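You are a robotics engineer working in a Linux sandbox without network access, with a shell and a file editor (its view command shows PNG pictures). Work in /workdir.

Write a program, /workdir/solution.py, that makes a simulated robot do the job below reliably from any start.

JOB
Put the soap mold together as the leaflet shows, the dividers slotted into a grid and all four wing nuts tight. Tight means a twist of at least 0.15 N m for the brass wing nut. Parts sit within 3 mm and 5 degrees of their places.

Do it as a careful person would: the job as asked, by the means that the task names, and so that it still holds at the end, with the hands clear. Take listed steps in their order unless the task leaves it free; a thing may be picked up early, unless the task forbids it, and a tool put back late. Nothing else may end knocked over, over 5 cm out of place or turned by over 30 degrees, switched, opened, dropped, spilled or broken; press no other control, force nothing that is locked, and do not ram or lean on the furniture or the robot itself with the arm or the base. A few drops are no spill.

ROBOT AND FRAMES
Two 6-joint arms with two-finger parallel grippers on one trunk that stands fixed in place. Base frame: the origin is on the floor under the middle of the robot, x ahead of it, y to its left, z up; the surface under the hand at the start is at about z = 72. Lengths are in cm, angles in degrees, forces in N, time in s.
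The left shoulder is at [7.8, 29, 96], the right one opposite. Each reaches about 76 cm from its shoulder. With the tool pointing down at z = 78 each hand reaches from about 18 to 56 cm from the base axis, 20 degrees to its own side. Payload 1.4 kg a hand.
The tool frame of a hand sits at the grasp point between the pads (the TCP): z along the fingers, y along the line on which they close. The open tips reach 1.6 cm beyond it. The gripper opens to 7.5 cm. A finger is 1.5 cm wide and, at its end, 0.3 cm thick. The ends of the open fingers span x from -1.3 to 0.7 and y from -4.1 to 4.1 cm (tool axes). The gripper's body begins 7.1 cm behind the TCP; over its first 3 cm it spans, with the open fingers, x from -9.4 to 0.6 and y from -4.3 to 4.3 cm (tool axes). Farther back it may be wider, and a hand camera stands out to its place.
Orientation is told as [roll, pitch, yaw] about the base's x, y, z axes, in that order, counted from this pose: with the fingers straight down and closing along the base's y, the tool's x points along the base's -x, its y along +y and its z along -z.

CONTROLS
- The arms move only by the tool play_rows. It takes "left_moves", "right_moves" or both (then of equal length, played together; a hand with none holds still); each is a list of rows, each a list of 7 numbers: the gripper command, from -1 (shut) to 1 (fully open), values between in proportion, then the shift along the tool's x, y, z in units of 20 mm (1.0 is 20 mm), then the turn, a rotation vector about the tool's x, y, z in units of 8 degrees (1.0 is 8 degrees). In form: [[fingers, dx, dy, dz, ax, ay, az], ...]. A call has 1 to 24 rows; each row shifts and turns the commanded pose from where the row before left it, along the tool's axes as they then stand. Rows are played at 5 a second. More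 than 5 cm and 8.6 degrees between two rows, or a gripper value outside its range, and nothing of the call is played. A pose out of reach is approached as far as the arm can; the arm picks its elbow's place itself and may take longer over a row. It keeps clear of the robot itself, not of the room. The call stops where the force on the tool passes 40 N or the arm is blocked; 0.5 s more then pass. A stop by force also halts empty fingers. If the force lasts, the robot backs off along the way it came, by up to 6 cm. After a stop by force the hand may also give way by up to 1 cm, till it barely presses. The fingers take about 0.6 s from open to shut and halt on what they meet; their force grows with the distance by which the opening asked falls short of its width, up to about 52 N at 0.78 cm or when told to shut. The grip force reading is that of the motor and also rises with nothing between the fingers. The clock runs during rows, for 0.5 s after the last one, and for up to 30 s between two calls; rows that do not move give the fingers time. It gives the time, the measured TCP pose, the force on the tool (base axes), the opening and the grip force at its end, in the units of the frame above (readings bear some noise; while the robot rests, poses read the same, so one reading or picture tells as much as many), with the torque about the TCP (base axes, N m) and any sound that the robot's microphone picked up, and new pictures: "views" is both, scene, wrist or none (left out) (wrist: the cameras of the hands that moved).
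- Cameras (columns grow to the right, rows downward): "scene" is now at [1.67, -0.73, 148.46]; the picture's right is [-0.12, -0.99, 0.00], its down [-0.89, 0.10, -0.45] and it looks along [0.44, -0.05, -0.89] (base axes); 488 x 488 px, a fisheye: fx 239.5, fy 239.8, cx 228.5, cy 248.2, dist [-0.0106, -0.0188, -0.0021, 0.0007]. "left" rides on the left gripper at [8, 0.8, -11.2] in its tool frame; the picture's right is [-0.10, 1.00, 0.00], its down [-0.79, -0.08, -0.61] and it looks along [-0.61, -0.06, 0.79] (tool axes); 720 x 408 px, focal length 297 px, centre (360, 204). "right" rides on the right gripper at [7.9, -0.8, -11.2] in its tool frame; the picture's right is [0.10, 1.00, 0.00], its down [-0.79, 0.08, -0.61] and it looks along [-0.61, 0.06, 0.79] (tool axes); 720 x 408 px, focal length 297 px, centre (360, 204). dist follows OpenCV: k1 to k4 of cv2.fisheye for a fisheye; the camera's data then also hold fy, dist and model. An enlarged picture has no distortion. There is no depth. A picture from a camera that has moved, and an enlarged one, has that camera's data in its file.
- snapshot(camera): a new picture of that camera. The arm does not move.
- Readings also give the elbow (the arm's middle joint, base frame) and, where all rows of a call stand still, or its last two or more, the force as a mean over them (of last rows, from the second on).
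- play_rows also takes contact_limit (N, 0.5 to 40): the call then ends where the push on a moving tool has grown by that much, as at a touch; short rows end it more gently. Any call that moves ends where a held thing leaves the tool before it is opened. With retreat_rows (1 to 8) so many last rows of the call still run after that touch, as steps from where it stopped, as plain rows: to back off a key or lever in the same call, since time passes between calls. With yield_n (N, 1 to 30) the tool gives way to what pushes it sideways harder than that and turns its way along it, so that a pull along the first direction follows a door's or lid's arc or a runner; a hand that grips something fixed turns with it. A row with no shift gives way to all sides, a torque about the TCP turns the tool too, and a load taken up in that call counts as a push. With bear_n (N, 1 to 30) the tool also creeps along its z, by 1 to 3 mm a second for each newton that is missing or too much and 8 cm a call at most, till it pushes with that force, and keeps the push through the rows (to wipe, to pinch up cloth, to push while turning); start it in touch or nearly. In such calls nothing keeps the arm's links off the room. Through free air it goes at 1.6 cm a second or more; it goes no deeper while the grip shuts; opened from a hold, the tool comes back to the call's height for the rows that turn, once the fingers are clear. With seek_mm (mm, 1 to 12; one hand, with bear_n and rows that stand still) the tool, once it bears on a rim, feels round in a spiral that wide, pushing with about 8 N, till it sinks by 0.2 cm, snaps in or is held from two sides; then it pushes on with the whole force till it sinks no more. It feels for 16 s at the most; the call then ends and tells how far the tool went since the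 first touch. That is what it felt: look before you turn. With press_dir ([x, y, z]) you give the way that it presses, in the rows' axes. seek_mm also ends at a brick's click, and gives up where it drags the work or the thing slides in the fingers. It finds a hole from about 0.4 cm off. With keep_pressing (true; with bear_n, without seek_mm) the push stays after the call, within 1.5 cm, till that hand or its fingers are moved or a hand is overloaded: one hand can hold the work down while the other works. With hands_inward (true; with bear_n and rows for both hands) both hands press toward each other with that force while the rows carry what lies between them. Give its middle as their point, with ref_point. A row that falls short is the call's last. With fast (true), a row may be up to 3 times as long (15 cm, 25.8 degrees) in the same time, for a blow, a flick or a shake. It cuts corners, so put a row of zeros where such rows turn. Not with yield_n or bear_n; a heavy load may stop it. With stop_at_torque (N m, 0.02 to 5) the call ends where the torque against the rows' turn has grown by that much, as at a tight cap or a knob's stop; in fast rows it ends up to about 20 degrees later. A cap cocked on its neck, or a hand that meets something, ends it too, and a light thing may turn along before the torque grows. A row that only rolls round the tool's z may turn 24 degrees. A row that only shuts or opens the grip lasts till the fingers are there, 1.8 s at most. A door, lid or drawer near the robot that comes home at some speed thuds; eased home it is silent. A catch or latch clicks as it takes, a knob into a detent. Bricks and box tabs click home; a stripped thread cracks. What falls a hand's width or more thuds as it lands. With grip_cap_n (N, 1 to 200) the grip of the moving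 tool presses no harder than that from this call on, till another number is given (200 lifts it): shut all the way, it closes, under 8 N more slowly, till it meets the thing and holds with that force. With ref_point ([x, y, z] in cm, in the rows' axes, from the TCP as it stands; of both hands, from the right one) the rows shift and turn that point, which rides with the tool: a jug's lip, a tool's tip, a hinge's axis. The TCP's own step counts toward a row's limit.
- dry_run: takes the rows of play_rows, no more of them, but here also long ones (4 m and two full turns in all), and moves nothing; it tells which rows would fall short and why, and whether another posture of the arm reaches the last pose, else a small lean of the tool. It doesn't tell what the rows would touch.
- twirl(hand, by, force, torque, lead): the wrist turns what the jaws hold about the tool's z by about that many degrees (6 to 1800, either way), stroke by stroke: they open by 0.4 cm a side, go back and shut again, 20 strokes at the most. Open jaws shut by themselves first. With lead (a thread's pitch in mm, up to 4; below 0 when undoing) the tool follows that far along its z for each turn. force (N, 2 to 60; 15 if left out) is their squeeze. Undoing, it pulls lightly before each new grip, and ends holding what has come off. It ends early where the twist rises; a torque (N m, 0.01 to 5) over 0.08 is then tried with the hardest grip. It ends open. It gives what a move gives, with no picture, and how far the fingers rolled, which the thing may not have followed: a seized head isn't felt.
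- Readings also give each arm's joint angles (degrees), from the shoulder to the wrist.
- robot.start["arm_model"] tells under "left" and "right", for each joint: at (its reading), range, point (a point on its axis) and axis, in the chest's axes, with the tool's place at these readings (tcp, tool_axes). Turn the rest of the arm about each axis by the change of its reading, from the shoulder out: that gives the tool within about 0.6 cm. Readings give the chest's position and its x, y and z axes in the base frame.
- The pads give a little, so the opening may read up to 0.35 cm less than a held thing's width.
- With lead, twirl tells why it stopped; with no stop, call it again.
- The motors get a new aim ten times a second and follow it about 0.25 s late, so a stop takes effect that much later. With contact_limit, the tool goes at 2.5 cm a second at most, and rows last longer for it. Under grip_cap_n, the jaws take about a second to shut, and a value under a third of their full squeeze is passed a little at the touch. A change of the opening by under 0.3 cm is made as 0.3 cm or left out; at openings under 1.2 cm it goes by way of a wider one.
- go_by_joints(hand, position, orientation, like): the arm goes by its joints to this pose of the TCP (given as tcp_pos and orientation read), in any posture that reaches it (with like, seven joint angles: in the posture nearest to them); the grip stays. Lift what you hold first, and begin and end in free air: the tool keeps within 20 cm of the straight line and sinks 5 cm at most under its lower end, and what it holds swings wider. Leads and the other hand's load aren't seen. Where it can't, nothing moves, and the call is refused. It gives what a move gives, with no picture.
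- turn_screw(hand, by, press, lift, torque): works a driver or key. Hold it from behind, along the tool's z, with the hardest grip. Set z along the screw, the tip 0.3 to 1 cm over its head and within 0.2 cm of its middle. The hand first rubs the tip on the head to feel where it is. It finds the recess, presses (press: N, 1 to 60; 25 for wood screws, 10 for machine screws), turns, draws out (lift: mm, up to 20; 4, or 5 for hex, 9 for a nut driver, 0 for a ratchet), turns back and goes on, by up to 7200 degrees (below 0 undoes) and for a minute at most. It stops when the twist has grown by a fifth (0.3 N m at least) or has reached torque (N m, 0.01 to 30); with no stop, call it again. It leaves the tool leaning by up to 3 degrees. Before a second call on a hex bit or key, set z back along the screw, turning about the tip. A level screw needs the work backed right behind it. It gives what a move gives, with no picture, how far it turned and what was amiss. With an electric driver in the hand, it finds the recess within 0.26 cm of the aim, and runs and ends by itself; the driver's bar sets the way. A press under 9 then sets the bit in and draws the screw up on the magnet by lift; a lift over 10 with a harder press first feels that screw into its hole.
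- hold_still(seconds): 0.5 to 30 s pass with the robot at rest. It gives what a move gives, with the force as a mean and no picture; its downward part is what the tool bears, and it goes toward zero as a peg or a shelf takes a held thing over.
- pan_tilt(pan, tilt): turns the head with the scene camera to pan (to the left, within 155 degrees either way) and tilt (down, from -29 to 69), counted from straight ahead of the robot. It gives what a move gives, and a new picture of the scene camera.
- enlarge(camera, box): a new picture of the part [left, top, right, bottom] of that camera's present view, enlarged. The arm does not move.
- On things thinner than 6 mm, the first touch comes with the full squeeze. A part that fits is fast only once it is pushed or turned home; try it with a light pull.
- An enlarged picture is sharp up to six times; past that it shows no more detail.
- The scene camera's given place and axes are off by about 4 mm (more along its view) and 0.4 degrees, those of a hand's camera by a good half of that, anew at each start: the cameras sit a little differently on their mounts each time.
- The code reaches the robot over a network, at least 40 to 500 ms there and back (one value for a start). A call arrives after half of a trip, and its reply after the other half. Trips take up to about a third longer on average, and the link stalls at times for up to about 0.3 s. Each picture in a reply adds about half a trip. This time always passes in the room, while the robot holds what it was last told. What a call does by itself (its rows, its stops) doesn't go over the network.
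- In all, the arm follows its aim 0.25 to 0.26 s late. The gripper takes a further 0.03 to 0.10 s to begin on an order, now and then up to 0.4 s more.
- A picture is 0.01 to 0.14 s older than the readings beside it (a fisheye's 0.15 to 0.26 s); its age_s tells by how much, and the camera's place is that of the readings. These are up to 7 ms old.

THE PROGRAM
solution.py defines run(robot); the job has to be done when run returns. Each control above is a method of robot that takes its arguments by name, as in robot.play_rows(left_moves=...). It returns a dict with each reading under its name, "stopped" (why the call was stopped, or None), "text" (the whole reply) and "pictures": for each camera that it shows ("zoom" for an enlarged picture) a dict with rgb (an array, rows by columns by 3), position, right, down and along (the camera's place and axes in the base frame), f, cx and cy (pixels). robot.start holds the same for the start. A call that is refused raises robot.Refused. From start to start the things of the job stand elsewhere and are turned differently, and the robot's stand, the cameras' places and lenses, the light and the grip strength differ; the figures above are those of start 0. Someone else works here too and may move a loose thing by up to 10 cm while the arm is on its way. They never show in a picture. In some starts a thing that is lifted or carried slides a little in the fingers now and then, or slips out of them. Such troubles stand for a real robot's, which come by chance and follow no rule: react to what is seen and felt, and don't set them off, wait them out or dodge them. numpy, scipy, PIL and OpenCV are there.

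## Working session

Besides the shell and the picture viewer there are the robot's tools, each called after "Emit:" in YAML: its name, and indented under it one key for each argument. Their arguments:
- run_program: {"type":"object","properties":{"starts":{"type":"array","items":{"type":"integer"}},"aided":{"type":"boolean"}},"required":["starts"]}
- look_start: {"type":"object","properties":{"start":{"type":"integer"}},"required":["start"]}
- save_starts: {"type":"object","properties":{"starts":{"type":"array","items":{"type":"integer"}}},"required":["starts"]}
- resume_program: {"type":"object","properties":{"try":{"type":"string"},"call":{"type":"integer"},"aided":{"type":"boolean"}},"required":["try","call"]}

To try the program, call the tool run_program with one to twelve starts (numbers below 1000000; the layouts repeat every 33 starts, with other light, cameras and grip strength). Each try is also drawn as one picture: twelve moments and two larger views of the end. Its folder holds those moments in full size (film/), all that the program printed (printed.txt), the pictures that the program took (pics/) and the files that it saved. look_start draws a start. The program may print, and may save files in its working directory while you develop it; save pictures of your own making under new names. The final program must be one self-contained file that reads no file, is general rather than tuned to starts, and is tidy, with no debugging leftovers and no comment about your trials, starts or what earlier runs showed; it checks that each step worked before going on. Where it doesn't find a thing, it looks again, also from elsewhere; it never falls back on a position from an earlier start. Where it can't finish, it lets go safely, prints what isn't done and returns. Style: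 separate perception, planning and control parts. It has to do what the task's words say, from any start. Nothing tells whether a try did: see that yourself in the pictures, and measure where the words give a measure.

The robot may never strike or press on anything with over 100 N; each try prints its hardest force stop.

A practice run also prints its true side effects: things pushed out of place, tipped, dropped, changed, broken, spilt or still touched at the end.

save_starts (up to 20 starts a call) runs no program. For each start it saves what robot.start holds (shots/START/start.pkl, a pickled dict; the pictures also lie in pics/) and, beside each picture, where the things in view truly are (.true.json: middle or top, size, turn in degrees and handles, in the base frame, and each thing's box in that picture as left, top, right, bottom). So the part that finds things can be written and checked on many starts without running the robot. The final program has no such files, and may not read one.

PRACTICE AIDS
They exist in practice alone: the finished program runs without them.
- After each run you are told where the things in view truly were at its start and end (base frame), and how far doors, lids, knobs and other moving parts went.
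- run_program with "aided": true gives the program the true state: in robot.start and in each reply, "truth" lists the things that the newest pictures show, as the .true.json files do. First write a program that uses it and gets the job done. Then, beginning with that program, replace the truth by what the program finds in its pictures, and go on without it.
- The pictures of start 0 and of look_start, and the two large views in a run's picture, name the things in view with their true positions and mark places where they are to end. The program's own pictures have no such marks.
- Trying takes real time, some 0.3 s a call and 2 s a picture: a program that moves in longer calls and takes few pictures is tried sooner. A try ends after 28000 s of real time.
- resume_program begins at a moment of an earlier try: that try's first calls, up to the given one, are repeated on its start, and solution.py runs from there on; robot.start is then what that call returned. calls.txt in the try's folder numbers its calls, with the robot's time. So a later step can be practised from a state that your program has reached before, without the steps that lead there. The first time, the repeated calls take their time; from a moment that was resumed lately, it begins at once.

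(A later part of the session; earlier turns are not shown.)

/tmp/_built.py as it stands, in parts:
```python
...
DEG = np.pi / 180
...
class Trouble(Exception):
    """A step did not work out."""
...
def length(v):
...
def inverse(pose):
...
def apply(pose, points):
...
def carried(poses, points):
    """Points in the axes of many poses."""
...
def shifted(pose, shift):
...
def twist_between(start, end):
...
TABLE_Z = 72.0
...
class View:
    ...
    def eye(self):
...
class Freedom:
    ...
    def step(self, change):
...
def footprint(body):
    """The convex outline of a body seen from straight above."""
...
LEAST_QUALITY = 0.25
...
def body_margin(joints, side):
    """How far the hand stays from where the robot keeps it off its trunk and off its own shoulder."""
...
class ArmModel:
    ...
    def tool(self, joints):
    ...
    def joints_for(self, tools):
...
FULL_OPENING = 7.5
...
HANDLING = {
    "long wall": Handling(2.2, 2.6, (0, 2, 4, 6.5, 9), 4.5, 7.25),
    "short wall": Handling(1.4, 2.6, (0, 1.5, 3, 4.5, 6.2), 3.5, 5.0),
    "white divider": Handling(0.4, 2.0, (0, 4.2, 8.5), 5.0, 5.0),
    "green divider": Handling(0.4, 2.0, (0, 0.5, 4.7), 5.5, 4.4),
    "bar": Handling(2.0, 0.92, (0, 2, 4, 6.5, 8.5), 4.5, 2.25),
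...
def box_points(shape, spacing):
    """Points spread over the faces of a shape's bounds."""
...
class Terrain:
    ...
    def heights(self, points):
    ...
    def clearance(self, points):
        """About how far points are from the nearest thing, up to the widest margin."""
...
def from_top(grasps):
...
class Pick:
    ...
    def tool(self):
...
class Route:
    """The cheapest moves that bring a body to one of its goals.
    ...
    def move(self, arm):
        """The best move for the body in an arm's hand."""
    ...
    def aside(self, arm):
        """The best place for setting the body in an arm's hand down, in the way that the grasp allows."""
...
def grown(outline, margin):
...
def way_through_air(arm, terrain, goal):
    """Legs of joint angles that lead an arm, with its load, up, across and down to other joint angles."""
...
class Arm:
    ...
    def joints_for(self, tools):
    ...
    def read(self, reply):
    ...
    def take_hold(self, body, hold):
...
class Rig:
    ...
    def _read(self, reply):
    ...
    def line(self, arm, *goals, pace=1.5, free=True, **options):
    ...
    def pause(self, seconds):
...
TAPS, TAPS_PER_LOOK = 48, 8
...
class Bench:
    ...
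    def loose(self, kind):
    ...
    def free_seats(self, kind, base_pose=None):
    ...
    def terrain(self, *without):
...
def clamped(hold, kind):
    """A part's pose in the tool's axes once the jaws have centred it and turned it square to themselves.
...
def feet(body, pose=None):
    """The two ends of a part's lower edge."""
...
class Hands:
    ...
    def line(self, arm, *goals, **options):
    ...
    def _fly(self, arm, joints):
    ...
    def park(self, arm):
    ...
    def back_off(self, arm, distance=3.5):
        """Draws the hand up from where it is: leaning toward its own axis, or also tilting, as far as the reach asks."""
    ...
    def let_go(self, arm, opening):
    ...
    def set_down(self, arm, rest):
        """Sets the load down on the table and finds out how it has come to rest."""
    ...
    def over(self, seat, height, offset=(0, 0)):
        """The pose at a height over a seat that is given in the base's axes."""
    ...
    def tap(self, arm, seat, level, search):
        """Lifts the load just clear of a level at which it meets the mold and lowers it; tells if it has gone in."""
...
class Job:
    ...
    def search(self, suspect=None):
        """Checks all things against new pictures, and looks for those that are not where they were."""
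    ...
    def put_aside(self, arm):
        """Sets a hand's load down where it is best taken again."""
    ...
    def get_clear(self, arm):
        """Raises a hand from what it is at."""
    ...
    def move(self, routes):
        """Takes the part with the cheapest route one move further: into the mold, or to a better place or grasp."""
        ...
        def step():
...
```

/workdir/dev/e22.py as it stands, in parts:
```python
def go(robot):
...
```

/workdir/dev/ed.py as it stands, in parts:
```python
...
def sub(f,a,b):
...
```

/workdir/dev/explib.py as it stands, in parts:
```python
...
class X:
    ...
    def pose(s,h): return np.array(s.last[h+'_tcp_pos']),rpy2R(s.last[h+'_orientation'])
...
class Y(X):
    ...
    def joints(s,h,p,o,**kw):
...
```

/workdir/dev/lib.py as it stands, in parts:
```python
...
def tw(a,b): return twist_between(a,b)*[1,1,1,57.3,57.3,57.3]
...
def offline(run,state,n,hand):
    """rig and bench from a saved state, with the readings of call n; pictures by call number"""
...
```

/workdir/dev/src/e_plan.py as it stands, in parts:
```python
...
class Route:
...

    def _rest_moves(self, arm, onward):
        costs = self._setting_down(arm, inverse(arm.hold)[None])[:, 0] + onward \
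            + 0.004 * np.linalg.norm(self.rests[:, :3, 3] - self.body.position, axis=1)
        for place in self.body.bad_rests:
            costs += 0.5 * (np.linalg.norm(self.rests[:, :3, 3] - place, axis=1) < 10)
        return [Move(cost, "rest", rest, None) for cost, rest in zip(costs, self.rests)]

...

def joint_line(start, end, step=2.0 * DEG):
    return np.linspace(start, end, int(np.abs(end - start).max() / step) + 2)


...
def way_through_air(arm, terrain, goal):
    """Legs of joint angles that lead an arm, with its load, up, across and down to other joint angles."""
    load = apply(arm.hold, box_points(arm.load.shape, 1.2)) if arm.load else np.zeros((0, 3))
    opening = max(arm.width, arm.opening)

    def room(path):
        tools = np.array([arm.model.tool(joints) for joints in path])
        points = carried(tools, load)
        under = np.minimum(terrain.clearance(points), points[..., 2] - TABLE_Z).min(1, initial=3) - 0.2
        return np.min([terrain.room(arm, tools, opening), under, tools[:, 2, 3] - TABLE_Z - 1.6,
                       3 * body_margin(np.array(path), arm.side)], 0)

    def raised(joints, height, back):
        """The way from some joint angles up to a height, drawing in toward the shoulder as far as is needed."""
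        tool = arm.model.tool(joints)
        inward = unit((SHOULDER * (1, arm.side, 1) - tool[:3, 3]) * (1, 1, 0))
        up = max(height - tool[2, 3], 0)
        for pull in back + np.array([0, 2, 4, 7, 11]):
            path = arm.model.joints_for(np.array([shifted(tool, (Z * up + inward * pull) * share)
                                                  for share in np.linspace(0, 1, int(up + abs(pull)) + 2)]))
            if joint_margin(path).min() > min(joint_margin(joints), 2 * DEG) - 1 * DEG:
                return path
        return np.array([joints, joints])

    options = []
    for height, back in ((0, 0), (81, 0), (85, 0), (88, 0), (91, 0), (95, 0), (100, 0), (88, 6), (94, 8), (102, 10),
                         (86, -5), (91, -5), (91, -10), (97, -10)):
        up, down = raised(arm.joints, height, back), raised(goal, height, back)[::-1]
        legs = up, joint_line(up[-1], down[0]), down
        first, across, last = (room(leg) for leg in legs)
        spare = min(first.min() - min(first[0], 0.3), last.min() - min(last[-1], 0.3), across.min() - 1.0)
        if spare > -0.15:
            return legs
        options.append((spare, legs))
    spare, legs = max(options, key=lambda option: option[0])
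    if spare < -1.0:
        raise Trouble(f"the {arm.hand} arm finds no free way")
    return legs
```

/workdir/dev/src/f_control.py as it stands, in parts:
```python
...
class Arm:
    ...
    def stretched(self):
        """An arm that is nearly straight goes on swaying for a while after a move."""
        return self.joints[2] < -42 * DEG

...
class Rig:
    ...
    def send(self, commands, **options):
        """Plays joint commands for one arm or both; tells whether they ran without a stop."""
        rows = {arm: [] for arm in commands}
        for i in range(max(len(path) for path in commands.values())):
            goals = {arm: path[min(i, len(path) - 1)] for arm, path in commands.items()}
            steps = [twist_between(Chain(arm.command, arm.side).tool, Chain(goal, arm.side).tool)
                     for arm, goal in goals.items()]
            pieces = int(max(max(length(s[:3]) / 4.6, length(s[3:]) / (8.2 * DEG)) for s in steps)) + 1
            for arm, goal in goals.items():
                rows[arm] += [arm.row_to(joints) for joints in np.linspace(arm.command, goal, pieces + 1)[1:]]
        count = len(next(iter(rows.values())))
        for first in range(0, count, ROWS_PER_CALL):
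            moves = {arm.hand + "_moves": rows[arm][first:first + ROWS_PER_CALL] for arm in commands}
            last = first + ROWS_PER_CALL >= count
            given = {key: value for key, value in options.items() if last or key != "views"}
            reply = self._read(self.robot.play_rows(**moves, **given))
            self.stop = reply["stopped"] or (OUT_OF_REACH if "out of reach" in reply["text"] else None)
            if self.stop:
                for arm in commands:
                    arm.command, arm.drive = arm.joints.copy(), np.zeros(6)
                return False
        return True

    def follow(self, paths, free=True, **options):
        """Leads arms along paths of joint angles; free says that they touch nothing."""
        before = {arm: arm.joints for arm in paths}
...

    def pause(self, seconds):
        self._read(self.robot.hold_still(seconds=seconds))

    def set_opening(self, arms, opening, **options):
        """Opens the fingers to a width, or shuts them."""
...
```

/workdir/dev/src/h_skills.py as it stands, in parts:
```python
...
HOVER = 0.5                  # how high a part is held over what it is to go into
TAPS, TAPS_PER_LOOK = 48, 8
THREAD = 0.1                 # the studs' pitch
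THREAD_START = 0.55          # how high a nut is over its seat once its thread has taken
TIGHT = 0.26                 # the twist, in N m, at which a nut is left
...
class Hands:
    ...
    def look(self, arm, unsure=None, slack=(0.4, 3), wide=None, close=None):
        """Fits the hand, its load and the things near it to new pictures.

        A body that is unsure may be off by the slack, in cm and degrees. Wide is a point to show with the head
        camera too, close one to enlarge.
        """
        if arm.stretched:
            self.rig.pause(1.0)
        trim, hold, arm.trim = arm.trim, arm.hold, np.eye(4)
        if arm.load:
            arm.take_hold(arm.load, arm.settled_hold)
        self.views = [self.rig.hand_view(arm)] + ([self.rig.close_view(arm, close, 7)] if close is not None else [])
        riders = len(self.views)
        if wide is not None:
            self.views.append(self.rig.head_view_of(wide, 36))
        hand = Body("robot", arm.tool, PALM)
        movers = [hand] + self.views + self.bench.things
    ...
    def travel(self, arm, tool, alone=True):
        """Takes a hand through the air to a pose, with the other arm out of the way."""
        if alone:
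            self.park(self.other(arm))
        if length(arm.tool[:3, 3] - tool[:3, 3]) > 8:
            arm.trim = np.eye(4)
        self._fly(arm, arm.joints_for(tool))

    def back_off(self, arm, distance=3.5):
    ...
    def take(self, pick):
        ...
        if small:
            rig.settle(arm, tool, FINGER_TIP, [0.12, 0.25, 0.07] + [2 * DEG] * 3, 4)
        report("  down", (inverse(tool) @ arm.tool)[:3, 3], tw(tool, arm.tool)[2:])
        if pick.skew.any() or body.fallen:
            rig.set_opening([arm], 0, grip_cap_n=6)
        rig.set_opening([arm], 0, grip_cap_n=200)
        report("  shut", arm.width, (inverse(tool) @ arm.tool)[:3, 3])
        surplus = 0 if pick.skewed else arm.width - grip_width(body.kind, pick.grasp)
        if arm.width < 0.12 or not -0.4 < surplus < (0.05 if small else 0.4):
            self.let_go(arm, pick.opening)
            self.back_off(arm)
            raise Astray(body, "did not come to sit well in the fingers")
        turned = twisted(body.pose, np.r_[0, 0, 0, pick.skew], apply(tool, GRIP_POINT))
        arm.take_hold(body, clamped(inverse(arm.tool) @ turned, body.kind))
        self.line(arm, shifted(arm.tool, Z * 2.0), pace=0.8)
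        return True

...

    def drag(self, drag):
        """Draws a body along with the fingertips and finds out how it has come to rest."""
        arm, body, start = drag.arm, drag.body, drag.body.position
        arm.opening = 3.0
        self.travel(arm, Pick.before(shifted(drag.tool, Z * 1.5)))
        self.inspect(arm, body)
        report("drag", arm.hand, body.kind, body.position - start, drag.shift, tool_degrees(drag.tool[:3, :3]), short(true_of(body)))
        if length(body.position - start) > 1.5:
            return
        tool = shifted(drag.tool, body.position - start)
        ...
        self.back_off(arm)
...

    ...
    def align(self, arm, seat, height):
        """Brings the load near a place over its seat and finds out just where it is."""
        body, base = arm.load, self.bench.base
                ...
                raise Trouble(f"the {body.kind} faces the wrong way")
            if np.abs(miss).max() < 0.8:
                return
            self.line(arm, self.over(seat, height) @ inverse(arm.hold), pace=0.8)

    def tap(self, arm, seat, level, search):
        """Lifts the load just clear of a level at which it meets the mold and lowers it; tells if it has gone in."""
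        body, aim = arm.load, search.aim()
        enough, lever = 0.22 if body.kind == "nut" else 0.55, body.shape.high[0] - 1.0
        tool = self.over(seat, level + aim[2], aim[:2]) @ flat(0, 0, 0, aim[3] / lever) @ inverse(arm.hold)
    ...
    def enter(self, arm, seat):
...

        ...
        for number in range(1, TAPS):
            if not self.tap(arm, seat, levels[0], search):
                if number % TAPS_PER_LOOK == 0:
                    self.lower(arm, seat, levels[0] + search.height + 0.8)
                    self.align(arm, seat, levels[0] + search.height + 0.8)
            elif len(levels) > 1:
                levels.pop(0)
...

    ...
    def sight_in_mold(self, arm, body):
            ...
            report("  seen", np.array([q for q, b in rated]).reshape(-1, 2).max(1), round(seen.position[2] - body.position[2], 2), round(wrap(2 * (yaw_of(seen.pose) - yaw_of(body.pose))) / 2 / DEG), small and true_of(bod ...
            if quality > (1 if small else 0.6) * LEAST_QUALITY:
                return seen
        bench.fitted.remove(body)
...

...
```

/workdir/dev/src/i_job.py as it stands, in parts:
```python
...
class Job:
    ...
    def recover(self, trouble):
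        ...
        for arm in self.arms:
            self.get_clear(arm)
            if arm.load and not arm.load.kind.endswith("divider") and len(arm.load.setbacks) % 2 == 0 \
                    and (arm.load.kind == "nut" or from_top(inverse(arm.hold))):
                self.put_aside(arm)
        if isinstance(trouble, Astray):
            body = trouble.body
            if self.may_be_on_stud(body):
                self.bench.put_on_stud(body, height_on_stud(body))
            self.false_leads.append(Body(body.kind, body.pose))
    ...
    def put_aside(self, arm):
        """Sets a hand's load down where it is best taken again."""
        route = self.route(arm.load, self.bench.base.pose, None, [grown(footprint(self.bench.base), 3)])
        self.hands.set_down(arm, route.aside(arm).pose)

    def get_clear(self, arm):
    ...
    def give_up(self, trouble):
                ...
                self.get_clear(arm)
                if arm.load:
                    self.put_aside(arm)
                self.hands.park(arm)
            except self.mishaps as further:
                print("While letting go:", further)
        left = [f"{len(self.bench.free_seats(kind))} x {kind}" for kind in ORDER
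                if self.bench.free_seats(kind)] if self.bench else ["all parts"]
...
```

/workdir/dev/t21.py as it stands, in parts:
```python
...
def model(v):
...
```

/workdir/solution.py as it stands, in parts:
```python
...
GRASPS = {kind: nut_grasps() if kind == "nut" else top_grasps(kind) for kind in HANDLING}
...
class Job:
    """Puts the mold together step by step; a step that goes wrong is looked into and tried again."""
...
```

```bash
cd /workdir; cat > /tmp/t.py <<'E'
exec(open('/workdir/dev/lib.py').read())
rig,bench,arm,L=offline('056_start103',112,119,'left')
body=bench.loose('long wall')[0]
arm.opening=0
arm.take_hold(body,clamped(inverse(arm.tool)@body.pose,body.kind))
print(arm.hold[:3,3])
rig._read(L[120][2])
route=Route(rig.arms,body,sum(bench.free_seats('long wall'),[]),bench.terrain(body))
mv=route.move(arm);print(mv.cost,mv.purpose,mv.pose[:3,3])
lev=HANDLING['long wall'].level
goal=shifted(mv.pose,Z*(lev+1.1))@inverse(arm.hold)
J=arm.joints_for(goal);print(J/DEG)
terr=bench.terrain(body)
legs=way_through_air(arm,terr,J)
load=apply(arm.hold,box_points(body.shape,1.2))
for leg in legs:
    print('leg')
    for q in leg[::max(1,len(leg)//10)].tolist()+[leg[-1]]:
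        t=arm.model.tool(np.array(q));p=apply(t,load)
        print(np.array(q)/DEG,t[:3,3],feet(body,t@arm.hold).ravel(),terr.clearance(p).min().round(2))
for h in (1.1,2,3,4): print(h,arm.joints_for(shifted(goal,Z*(h-1.1)))/DEG)
E
python3 /tmp/t.py
```

```text
[-1.09  0.    3.03]
1.2423576554229576 fit [ 45.17 -11.99  76.9 ]
[-40.25  55.03 -37.88 -42.24 -27.01 -48.37]
leg
[-23.26  46.09   3.01 -81.51  17.7   17.5 ] [53.76 13.79 77.65] [44.02 13.25 73.61 68.77 14.76 73.14] 3.0
[-23.25  44.88   2.71 -80.    17.7   17.49] [53.76 13.79 78.59] [44.02 13.25 74.55 68.77 14.76 74.08] 3.0
[-23.24  43.72   2.34 -78.46  17.69  17.48] [53.76 13.79 79.54] [44.02 13.25 75.49 68.77 14.76 75.02] 3.0
[-23.23  42.59   1.88 -76.88  17.69  17.48] [53.76 13.79 80.48] [44.02 13.25 76.43 68.77 14.76 75.96] 3.0
[-23.23  41.52   1.35 -75.28  17.68  17.47] [53.76 13.79 81.42] [44.02 13.25 77.37 68.77 14.76 76.9 ] 3.0
[-23.22  40.49   0.74 -73.64  17.68  17.46] [53.76 13.79 82.36] [44.02 13.25 78.31 68.77 14.76 77.84] 3.0
[-23.21  39.52   0.05 -71.98  17.67  17.46] [53.76 13.79 83.3 ] [44.02 13.25 79.25 68.77 14.76 78.78] 3.0
[-23.2   38.59  -0.72 -70.28  17.67  17.45] [53.76 13.79 84.24] [44.02 13.25 80.19 68.77 14.76 79.72] 3.0
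[-23.19  37.72  -1.57 -68.56  17.66  17.44] [53.76 13.79 85.18] [44.02 13.25 81.13 68.77 14.76 80.66] 3.0
[-23.18  36.91  -2.51 -66.82  17.66  17.43] [53.76 13.79 86.12] [44.02 13.25 82.07 68.77 14.76 81.6 ] 3.0
[-23.17  36.15  -3.53 -65.04  17.66  17.43] [53.76 13.79 87.06] [44.02 13.25 83.01 68.77 14.76 82.54] 3.0
[-23.17  35.45  -4.63 -63.24  17.65  17.42] [53.76 13.79 88.  ] [44.02 13.25 83.95 68.77 14.76 83.48] 3.0
[-23.17  35.45  -4.63 -63.24  17.65  17.42] [53.76 13.79 88.  ] [44.02 13.25 83.95 68.77 14.76 83.48] 3.0
leg
[-23.17  35.45  -4.63 -63.24  17.65  17.42] [53.76 13.79 88.  ] [44.02 13.25 83.95 68.77 14.76 83.48] 3.0
[-24.72  37.21  -7.82 -61.14  13.59  11.44] [53.43 11.6  87.85] [43.58 12.59 84.15 68.25 10.39 82.8 ] 3.0
[-26.27  38.97 -11.02 -59.03   9.53   5.46] [53.01  9.44 87.73] [43.32 11.95 84.33 67.32  6.06 82.24] 3.0
[-27.82  40.73 -14.21 -56.93   5.47  -0.53] [52.5   7.3  87.64] [43.24 11.27 84.47 66.01  1.82 81.81] 3.0
[-29.37  42.49 -17.41 -54.83   1.41  -6.51] [51.92  5.17 87.58] [43.32 10.52 84.57 64.34 -2.28 81.52] 3.0
[-30.93  44.25 -20.6  -52.73  -2.65 -12.49] [51.25  3.06 87.55] [43.52  9.65 84.61 62.32 -6.21 81.39] 3.0
[-32.48  46.01 -23.8  -50.62  -6.71 -18.47] [50.49  0.97 87.54] [43.83  8.62 84.59 59.98 -9.92 81.4 ] 3.0
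[-34.03  47.76 -26.99 -48.52 -10.77 -24.45] [49.63 -1.12 87.56] [ 44.21   7.41  84.5   57.37 -13.4   81.58] 1.75
[-35.58  49.52 -30.19 -46.42 -14.83 -30.43] [48.69 -3.19 87.62] [ 44.6    5.99  84.37  54.52 -16.6   81.9 ] 1.79
[-37.13  51.28 -33.38 -44.31 -18.89 -36.41] [47.64 -5.24 87.71] [ 44.96   4.35  84.19  51.46 -19.51  82.38] 2.0
[-38.68  53.04 -36.58 -42.21 -22.95 -42.4 ] [46.49 -7.27 87.83] [ 45.25   2.49  83.98  48.25 -22.11  83.01] 1.42
[-40.24  54.8  -39.77 -40.11 -27.01 -48.38] [45.22 -9.28 88.  ] [ 45.43   0.4   83.77  44.91 -24.39  83.77] 2.12
[-40.24  54.8  -39.77 -40.11 -27.01 -48.38] [45.22 -9.28 88.  ] [ 45.43   0.4   83.77  44.91 -24.39  83.77] 2.12
leg
[-40.24  54.8  -39.77 -40.11 -27.01 -48.38] [45.22 -9.28 88.  ] [ 45.43   0.4   83.77  44.91 -24.39  83.77] 2.12
[-40.24  54.9  -38.8  -41.18 -27.01 -48.37] [45.22 -9.28 87.49] [ 45.43   0.4   83.26  44.91 -24.39  83.26] 1.61
[-40.25  55.03 -37.88 -42.24 -27.01 -48.37] [45.22 -9.28 86.98] [ 45.43   0.4   82.75  44.91 -24.39  82.75] 1.1
[-40.25  55.03 -37.88 -42.24 -27.01 -48.37] [45.22 -9.28 86.98] [ 45.43   0.4   82.75  44.91 -24.39  82.75] 1.1
1.1 [-40.25  55.03 -37.88 -42.24 -27.01 -48.37]
2 [-40.24  54.82 -39.54 -40.36 -27.01 -48.38]
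3 [-40.23  54.71 -41.61 -38.17 -27.02 -48.39]
4 [-40.21  54.75 -43.95 -35.86 -27.02 -48.4 ]
```

```bash
cd /workdir/dev; cat ed.py; cat > p.py <<'E'
from ed import *
# carried ends may droop
sub('e','''    opening = max(arm.width, arm.opening)

    def room(path):
        tools = np.array([arm.model.tool(joints) for joints in path])
        points = carried(tools, load)
        under = np.minimum(terrain.clearance(points), points[..., 2] - TABLE_Z).min(1, initial=3) - 0.2
        return np.min([terrain.room(arm, tools, opening), under, tools[:, 2, 3] - TABLE_Z - 1.6,
                       3 * body_margin(np.array(path), arm.side)], 0)
''','''    opening = max(arm.width, arm.opening)

    def room_under(tools, droop=0.0):
        points = carried(tools, load) - np.outer(droop * np.linalg.norm(load, axis=1), Z)
        return np.minimum(terrain.clearance(points), points[..., 2] - TABLE_Z).min(1, initial=3) - 0.2

    def room(path):
        """The room to spare along a path, and that under a load whose ends droop."""
        tools = np.array([arm.model.tool(joints) for joints in path])
        return np.min([terrain.room(arm, tools, opening), room_under(tools), tools[:, 2, 3] - TABLE_Z - 1.6,
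                       3 * body_margin(np.array(path), arm.side)], 0), room_under(tools, DROOP)
''')
sub('e','''        first, across, last = (room(leg) for leg in legs)
        spare = min(first.min() - min(first[0], 0.3), last.min() - min(last[-1], 0.3), across.min() - 1.0)
        if spare > -0.15:
            return legs
        options.append((spare, legs))
    spare, legs = max(options, key=lambda option: option[0])
    if spare < -1.0:
''','''        (first, _), (across, drooping), (last, _) = (room(leg) for leg in legs)
        spare = min(first.min() - min(first[0], 0.3), last.min() - min(last[-1], 0.3), across.min() - 1.0)
        if min(spare, drooping.min() - 1.0) > -0.15:
            return legs
        options.append((min(spare, -0.15) + 0.1 * min(drooping.min(), 1.0), spare, legs))
    _, spare, legs = max(options, key=lambda option: option[0])
    if spare < -1.0:
''')
sub('e','''def joint_line(start, end''','''DROOP = 0.13         # how far the ends of a carried part may hang lower than believed, for each cm from the fingers


def joint_line(start, end''')
sub('e','''    def _rest_moves(self, arm, onward):''','''    def nearest_grasp(self, arm):
        """Of the planned grasps, the one that is most like an arm's hold on the body."""
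        return min(self.grasps, key=lambda grasp: length(twist_between(np.eye(4), arm.hold @ grasp) * (1, 1, 1, 6, 6, 6)))

    def _rest_moves(self, arm, onward):''')
# stretched arms come to rest slowly
sub('f','''                    arm.command, arm.drive = arm.joints.copy(), np.zeros(6)
                return False
        return True
''','''                    arm.command, arm.drive = arm.joints.copy(), np.zeros(6)
                return False
        if "views" not in options and any(arm.stretched for arm in commands):
            self._read(self.robot.hold_still(seconds=1.0))
        return True
''')
sub('f','''    def pause(self, seconds):
        self._read(self.robot.hold_still(seconds=seconds))

''','')
sub('f','"""An arm that is nearly straight goes on swaying for a while after a move."""','"""An arm that is nearly straight is slow to come to rest after a move."""')
sub('h','''        if arm.stretched:
            self.rig.pause(1.0)
''','')
sub('h','''        if arm.width < 0.12 or not -0.4 < surplus < (0.05 if small else 0.4):
''','''        strayed = small and length(arm.tool[:3, 3] - tool[:3, 3]) > 0.7
        if arm.width < 0.12 or strayed or not -0.4 < surplus < (0.05 if small else 0.4):
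''')
sub('h','''        self._fly(arm, arm.joints_for(tool))
''','''        joints = arm.joints_for(tool)
        if np.isnan(joints).any():
            raise Trouble(f"a place is out of the {arm.hand} arm's reach")
        self._fly(arm, joints)
''')
sub('h','''            if np.abs(miss).max() < 0.8:
                return
            self.line(arm, self.over(seat, height) @ inverse(arm.hold), pace=0.8)
''','''            if np.abs(miss).max() < 0.8:
                return
            if miss[:, 2].min() < -0.8 and np.abs(miss[:, :2]).max() > 0.8:
                self.line(arm, shifted(arm.tool, -Z * miss[:, 2].min()), pace=0.8, free=False)
            self.line(arm, self.over(seat, height) @ inverse(arm.hold), pace=0.8)
        if np.abs(miss).max() > 1.5:
            raise Trouble(f"the {body.kind} cannot be brought over its seat")
''')
sub('h','''        """Brings the load near a place over its seat and finds out just where it is."""''','''        """Brings the load near a place over its seat and finds out just where it is; a low end is first lifted clear."""''')
sub('h','''            if not self.tap(arm, seat, levels[0], search):
                if number % TAPS_PER_LOOK == 0:
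''','''            if not self.tap(arm, seat, levels[0], search):
                if abs(search.height) > SEAT_DOUBT:
                    break
                if number % TAPS_PER_LOOK == 0:
''')
sub('h','''TAPS, TAPS_PER_LOOK = 48, 8
''','''TAPS, TAPS_PER_LOOK = 48, 8
SEAT_DOUBT = 0.8             # taps that land farther than this over or under a seat have met something else
''')
sub('h','''            if quality > (1 if small else 0.6) * LEAST_QUALITY:
''','''            if quality > (1 if small else 1.3 if body.kind.endswith("wall") else 0.6) * LEAST_QUALITY:
''')
sub('h','''    def drag(self, drag):''','''    def abandon(self, arm):
        """Lowers a load for which there is no good place onto whatever is under it, and lets go."""
        points = apply(arm.load.pose, box_points(arm.load.shape, 1.0))
        gap = (points[:, 2] - self.bench.terrain(arm.load).heights(points)).min()
        try:
            self.line(arm, shifted(arm.tool, -Z * max(gap, 0)), pace=0.5, free=False)
        finally:
            self.let_go(arm, min(arm.width + 2.0, FULL_OPENING))
        self.back_off(arm)

    def drag(self, drag):''')
sub('i','''            if arm.load and not arm.load.kind.endswith("divider") and len(arm.load.setbacks) % 2 == 0 \\
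                    and (arm.load.kind == "nut" or from_top(inverse(arm.hold))):
                self.put_aside(arm)
''','''            if arm.load:
                kind = arm.load.kind
                stands = kind == "nut" or not kind.endswith("divider") and from_top(inverse(arm.hold))
                if len(arm.load.setbacks) % (2 if stands else 7) == 0:
                    self.put_aside(arm)
''')
sub('i','''        """Sets a hand's load down where it is best taken again."""
        route = self.route(arm.load, self.bench.base.pose, None, [grown(footprint(self.bench.base), 3)])
        self.hands.set_down(arm, route.aside(arm).pose)
''','''        """Sets a hand's load down where it is best taken again; one that sits too badly for that is taken to sit well."""
        route = self.route(arm.load, self.bench.base.pose, None, [grown(footprint(self.bench.base), 3)])
        try:
            rest = route.aside(arm).pose
        except Trouble:
            arm.take_hold(arm.load, inverse(route.nearest_grasp(arm)))
            rest = route.aside(arm).pose
        self.hands.set_down(arm, rest)
''')
sub('i','''            try:
                self.get_clear(arm)
                if arm.load:
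                    self.put_aside(arm)
                self.hands.park(arm)
            except self.mishaps as further:
                print("While letting go:", further)
''','''            for step in (self.get_clear, self.put_aside, self.hands.abandon, self.hands.park):
                try:
                    if arm.load or step in (self.get_clear, self.hands.park):
                        step(arm)
                except self.mishaps as further:
                    print("While letting go:", further)
''')
E
python3 p.py; grep -n "\.pause(" src/*.py *.py | head; cd ..; python3 dev/smoke.py; python3 /tmp/t.py | sed -n '1,3p;17,36p'
```

```text
KEYS={"a":"a_geometry","b":"b_models","c":"c_vision","c2":"c_vision2","c3":"c_vision3","d":"d_arm","e":"e_plan","f":"f_control","g":"g_calib","h":"h_skills","i":"i_job"}
def sub(f,a,b):
    f='/workdir/dev/src/'+KEYS[f]+'.py' if len(f)<3 else f
    s=open(f).read(); assert s.count(a)==1,(f,a,s.count(a)); open(f,'w').write(s.replace(a,b))
def between(f,a,z,b):
    """replace from the start of a up to (not including) z"""
    f='/workdir/dev/src/'+KEYS[f]+'.py' if len(f)<3 else f
    s=open(f).read(); assert s.count(a)==1,(f,a,s.count(a)); i=s.index(a); j=s.index(z,i+1) if z else len(s); open(f,'w').write(s[:i]+b+s[j:])
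e24.py:8:        if d is None: rig.pause(1.0)
e27.py:29:            last=body.pose;arm.load=arm.hold=None;rig.pause(1.0)
e29.py:20:        self.rig.pause(0.5);self.rig.set_opening([arm],0)
p.py:63:            self.rig.pause(1.0)
long wall False 0.66 fit
short wall False 0.29 fit
short wall True 5.26 pass
white divider False 0.06 fit
green divider False 0.02 fit
green divider True 6.59 pass
bar False 0.0 fit
bar True 4.21 pass
nut False 0.63 fit
[-1.09  0.    3.03]
1.2423576554229576 fit [ 45.17 -11.99  76.9 ]
[-40.25  55.03 -37.88 -42.24 -27.01 -48.37]
[-23.16  34.71  -6.02 -61.11  17.65  17.41] [53.76 13.79 89.09] [44.02 13.25 85.04 68.77 14.76 84.58] 3.0
[-23.15  34.14  -7.33 -59.23  17.64  17.4 ] [53.76 13.79 90.05] [44.02 13.25 86.   68.77 14.76 85.53] 3.0
[-23.14  33.63  -8.74 -57.31  17.64  17.4 ] [53.76 13.79 91.  ] [44.02 13.25 86.95 68.77 14.76 86.48] 3.0
[-23.14  33.63  -8.74 -57.31  17.64  17.4 ] [53.76 13.79 91.  ] [44.02 13.25 86.95 68.77 14.76 86.48] 3.0
leg
[-23.14  33.63  -8.74 -57.31  17.64  17.4 ] [53.76 13.79 91.  ] [44.02 13.25 86.95 68.77 14.76 86.48] 3.0
[-24.69  35.57 -12.22 -55.11  13.58  11.41] [53.46 11.59 90.88] [43.61 12.58 87.18 68.27 10.37 85.83] 3.0
[-26.24  37.51 -15.69 -52.91   9.52   5.43] [53.05  9.42 90.78] [43.37 11.92 87.38 67.37  6.03 85.29] 3.0
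[-27.79  39.46 -19.17 -50.71   5.46  -0.55] [52.57  7.27 90.71] [43.3  11.24 87.54 66.07  1.79 84.88] 3.0
[-29.34  41.4  -22.64 -48.51   1.4   -6.54] [51.99  5.13 90.66] [43.39 10.48 87.65 64.41 -2.32 84.6 ] 3.0
[-30.89  43.34 -26.11 -46.31  -2.67 -12.52] [51.32  3.02 90.63] [43.6   9.6  87.69 62.39 -6.25 84.47] 3.0
[-32.45  45.29 -29.59 -44.11  -6.73 -18.5 ] [50.56  0.92 90.63] [43.91  8.58 87.67 60.06 -9.97 84.49] 3.0
[-34.    47.23 -33.06 -41.9  -10.79 -24.48] [49.7  -1.17 90.64] [ 44.28   7.37  87.58  57.44 -13.44  84.65] 3.0
[-35.55  49.17 -36.54 -39.7  -14.85 -30.47] [48.75 -3.23 90.69] [ 44.66   5.95  87.44  54.58 -16.64  84.97] 3.0
[-37.1   51.11 -40.01 -37.5  -18.91 -36.45] [47.68 -5.28 90.76] [ 45.01   4.32  87.24  51.51 -19.54  85.43] 3.0
[-38.65  53.06 -43.48 -35.3  -22.97 -42.43] [46.51 -7.29 90.86] [ 45.28   2.47  87.01  48.27 -22.13  86.03] 3.0
[-40.2   55.   -46.96 -33.1  -27.03 -48.41] [45.22 -9.28 91.  ] [ 45.43   0.4   86.77  44.91 -24.39  86.77] 3.0
[-40.2   55.   -46.96 -33.1  -27.03 -48.41] [45.22 -9.28 91.  ] [ 45.43   0.4   86.77  44.91 -24.39  86.77] 3.0
leg
[-40.2   55.   -46.96 -33.1  -27.03 -48.41] [45.22 -9.28 91.  ] [ 45.43   0.4   86.77  44.91 -24.39  86.77] 3.0
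```

```bash
cd /workdir; sed -i 's/self\.rig\.pause(0\.5)/self.rig._read(self.rig.robot.hold_still(seconds=0.5))/' dev/e29.py; cat > /tmp/t2.py <<'E'
exec(open('/workdir/dev/lib.py').read())
rig,bench,arm,L=offline('056_start118',485,589,'right')
body=min(bench.loose('nut'),key=lambda b:length(b.position-(45,5,72)))
print([b.position for b in bench.loose('nut')])
job=Job.__new__(Job);job.arms=rig.arms;job.bench=bench;job.rig=rig
class H:
    def set_down(s,arm,rest): print('set down at',rest[:3,3],rest[2,2])
job.hands=H()
for g in GRASPS['nut'][::7]:
    if g[2,2]>-0.9: continue
    hold=shifted(inverse(g),np.array([-.67,0,-1.2]))
    arm.take_hold(body,hold)
    route=job.route(body,bench.base.pose,None,[grown(footprint(bench.base),3)])
    try: route.aside(arm); print('plain ok')
    except Trouble as t: print(t)
    job.put_aside(arm); print(tw(inverse(g),arm.hold))
    break
# abandon geometry
points = apply(arm.load.pose, box_points(arm.load.shape, 1.0))
print((points[:, 2] - bench.terrain(arm.load).heights(points)).min())
E
python3 /tmp/t2.py; python3 dev/final.py; wc -l solution.py; python3 -c "import ast;ast.parse(open('/workdir/solution.py').read())"; grep -n "report\|save_state\|true_of\|DEV\|BARE" solution.py | head
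```

```text
[array([36.13, 26.48, 72.01]), array([33.02, 41.19, 72.01]), array([70.83, -7.46, 72.74])]
no place to take the nut to
set down at [ 54.   -10.    72.01] 1.0
[0. 0. 0. 0. 0. 0.]
2.468728603113888
never used: []
undefined: set()
suspect words: [] lines 3613 longest 131
3613 solution.py
```

```bash
cd /workdir; rm -rf dev/bak/src_057; cp -r dev/src dev/bak/src_057; md5sum solution.py
```

```text
c375bf0e15d7f46563008d227001d17b  solution.py
```

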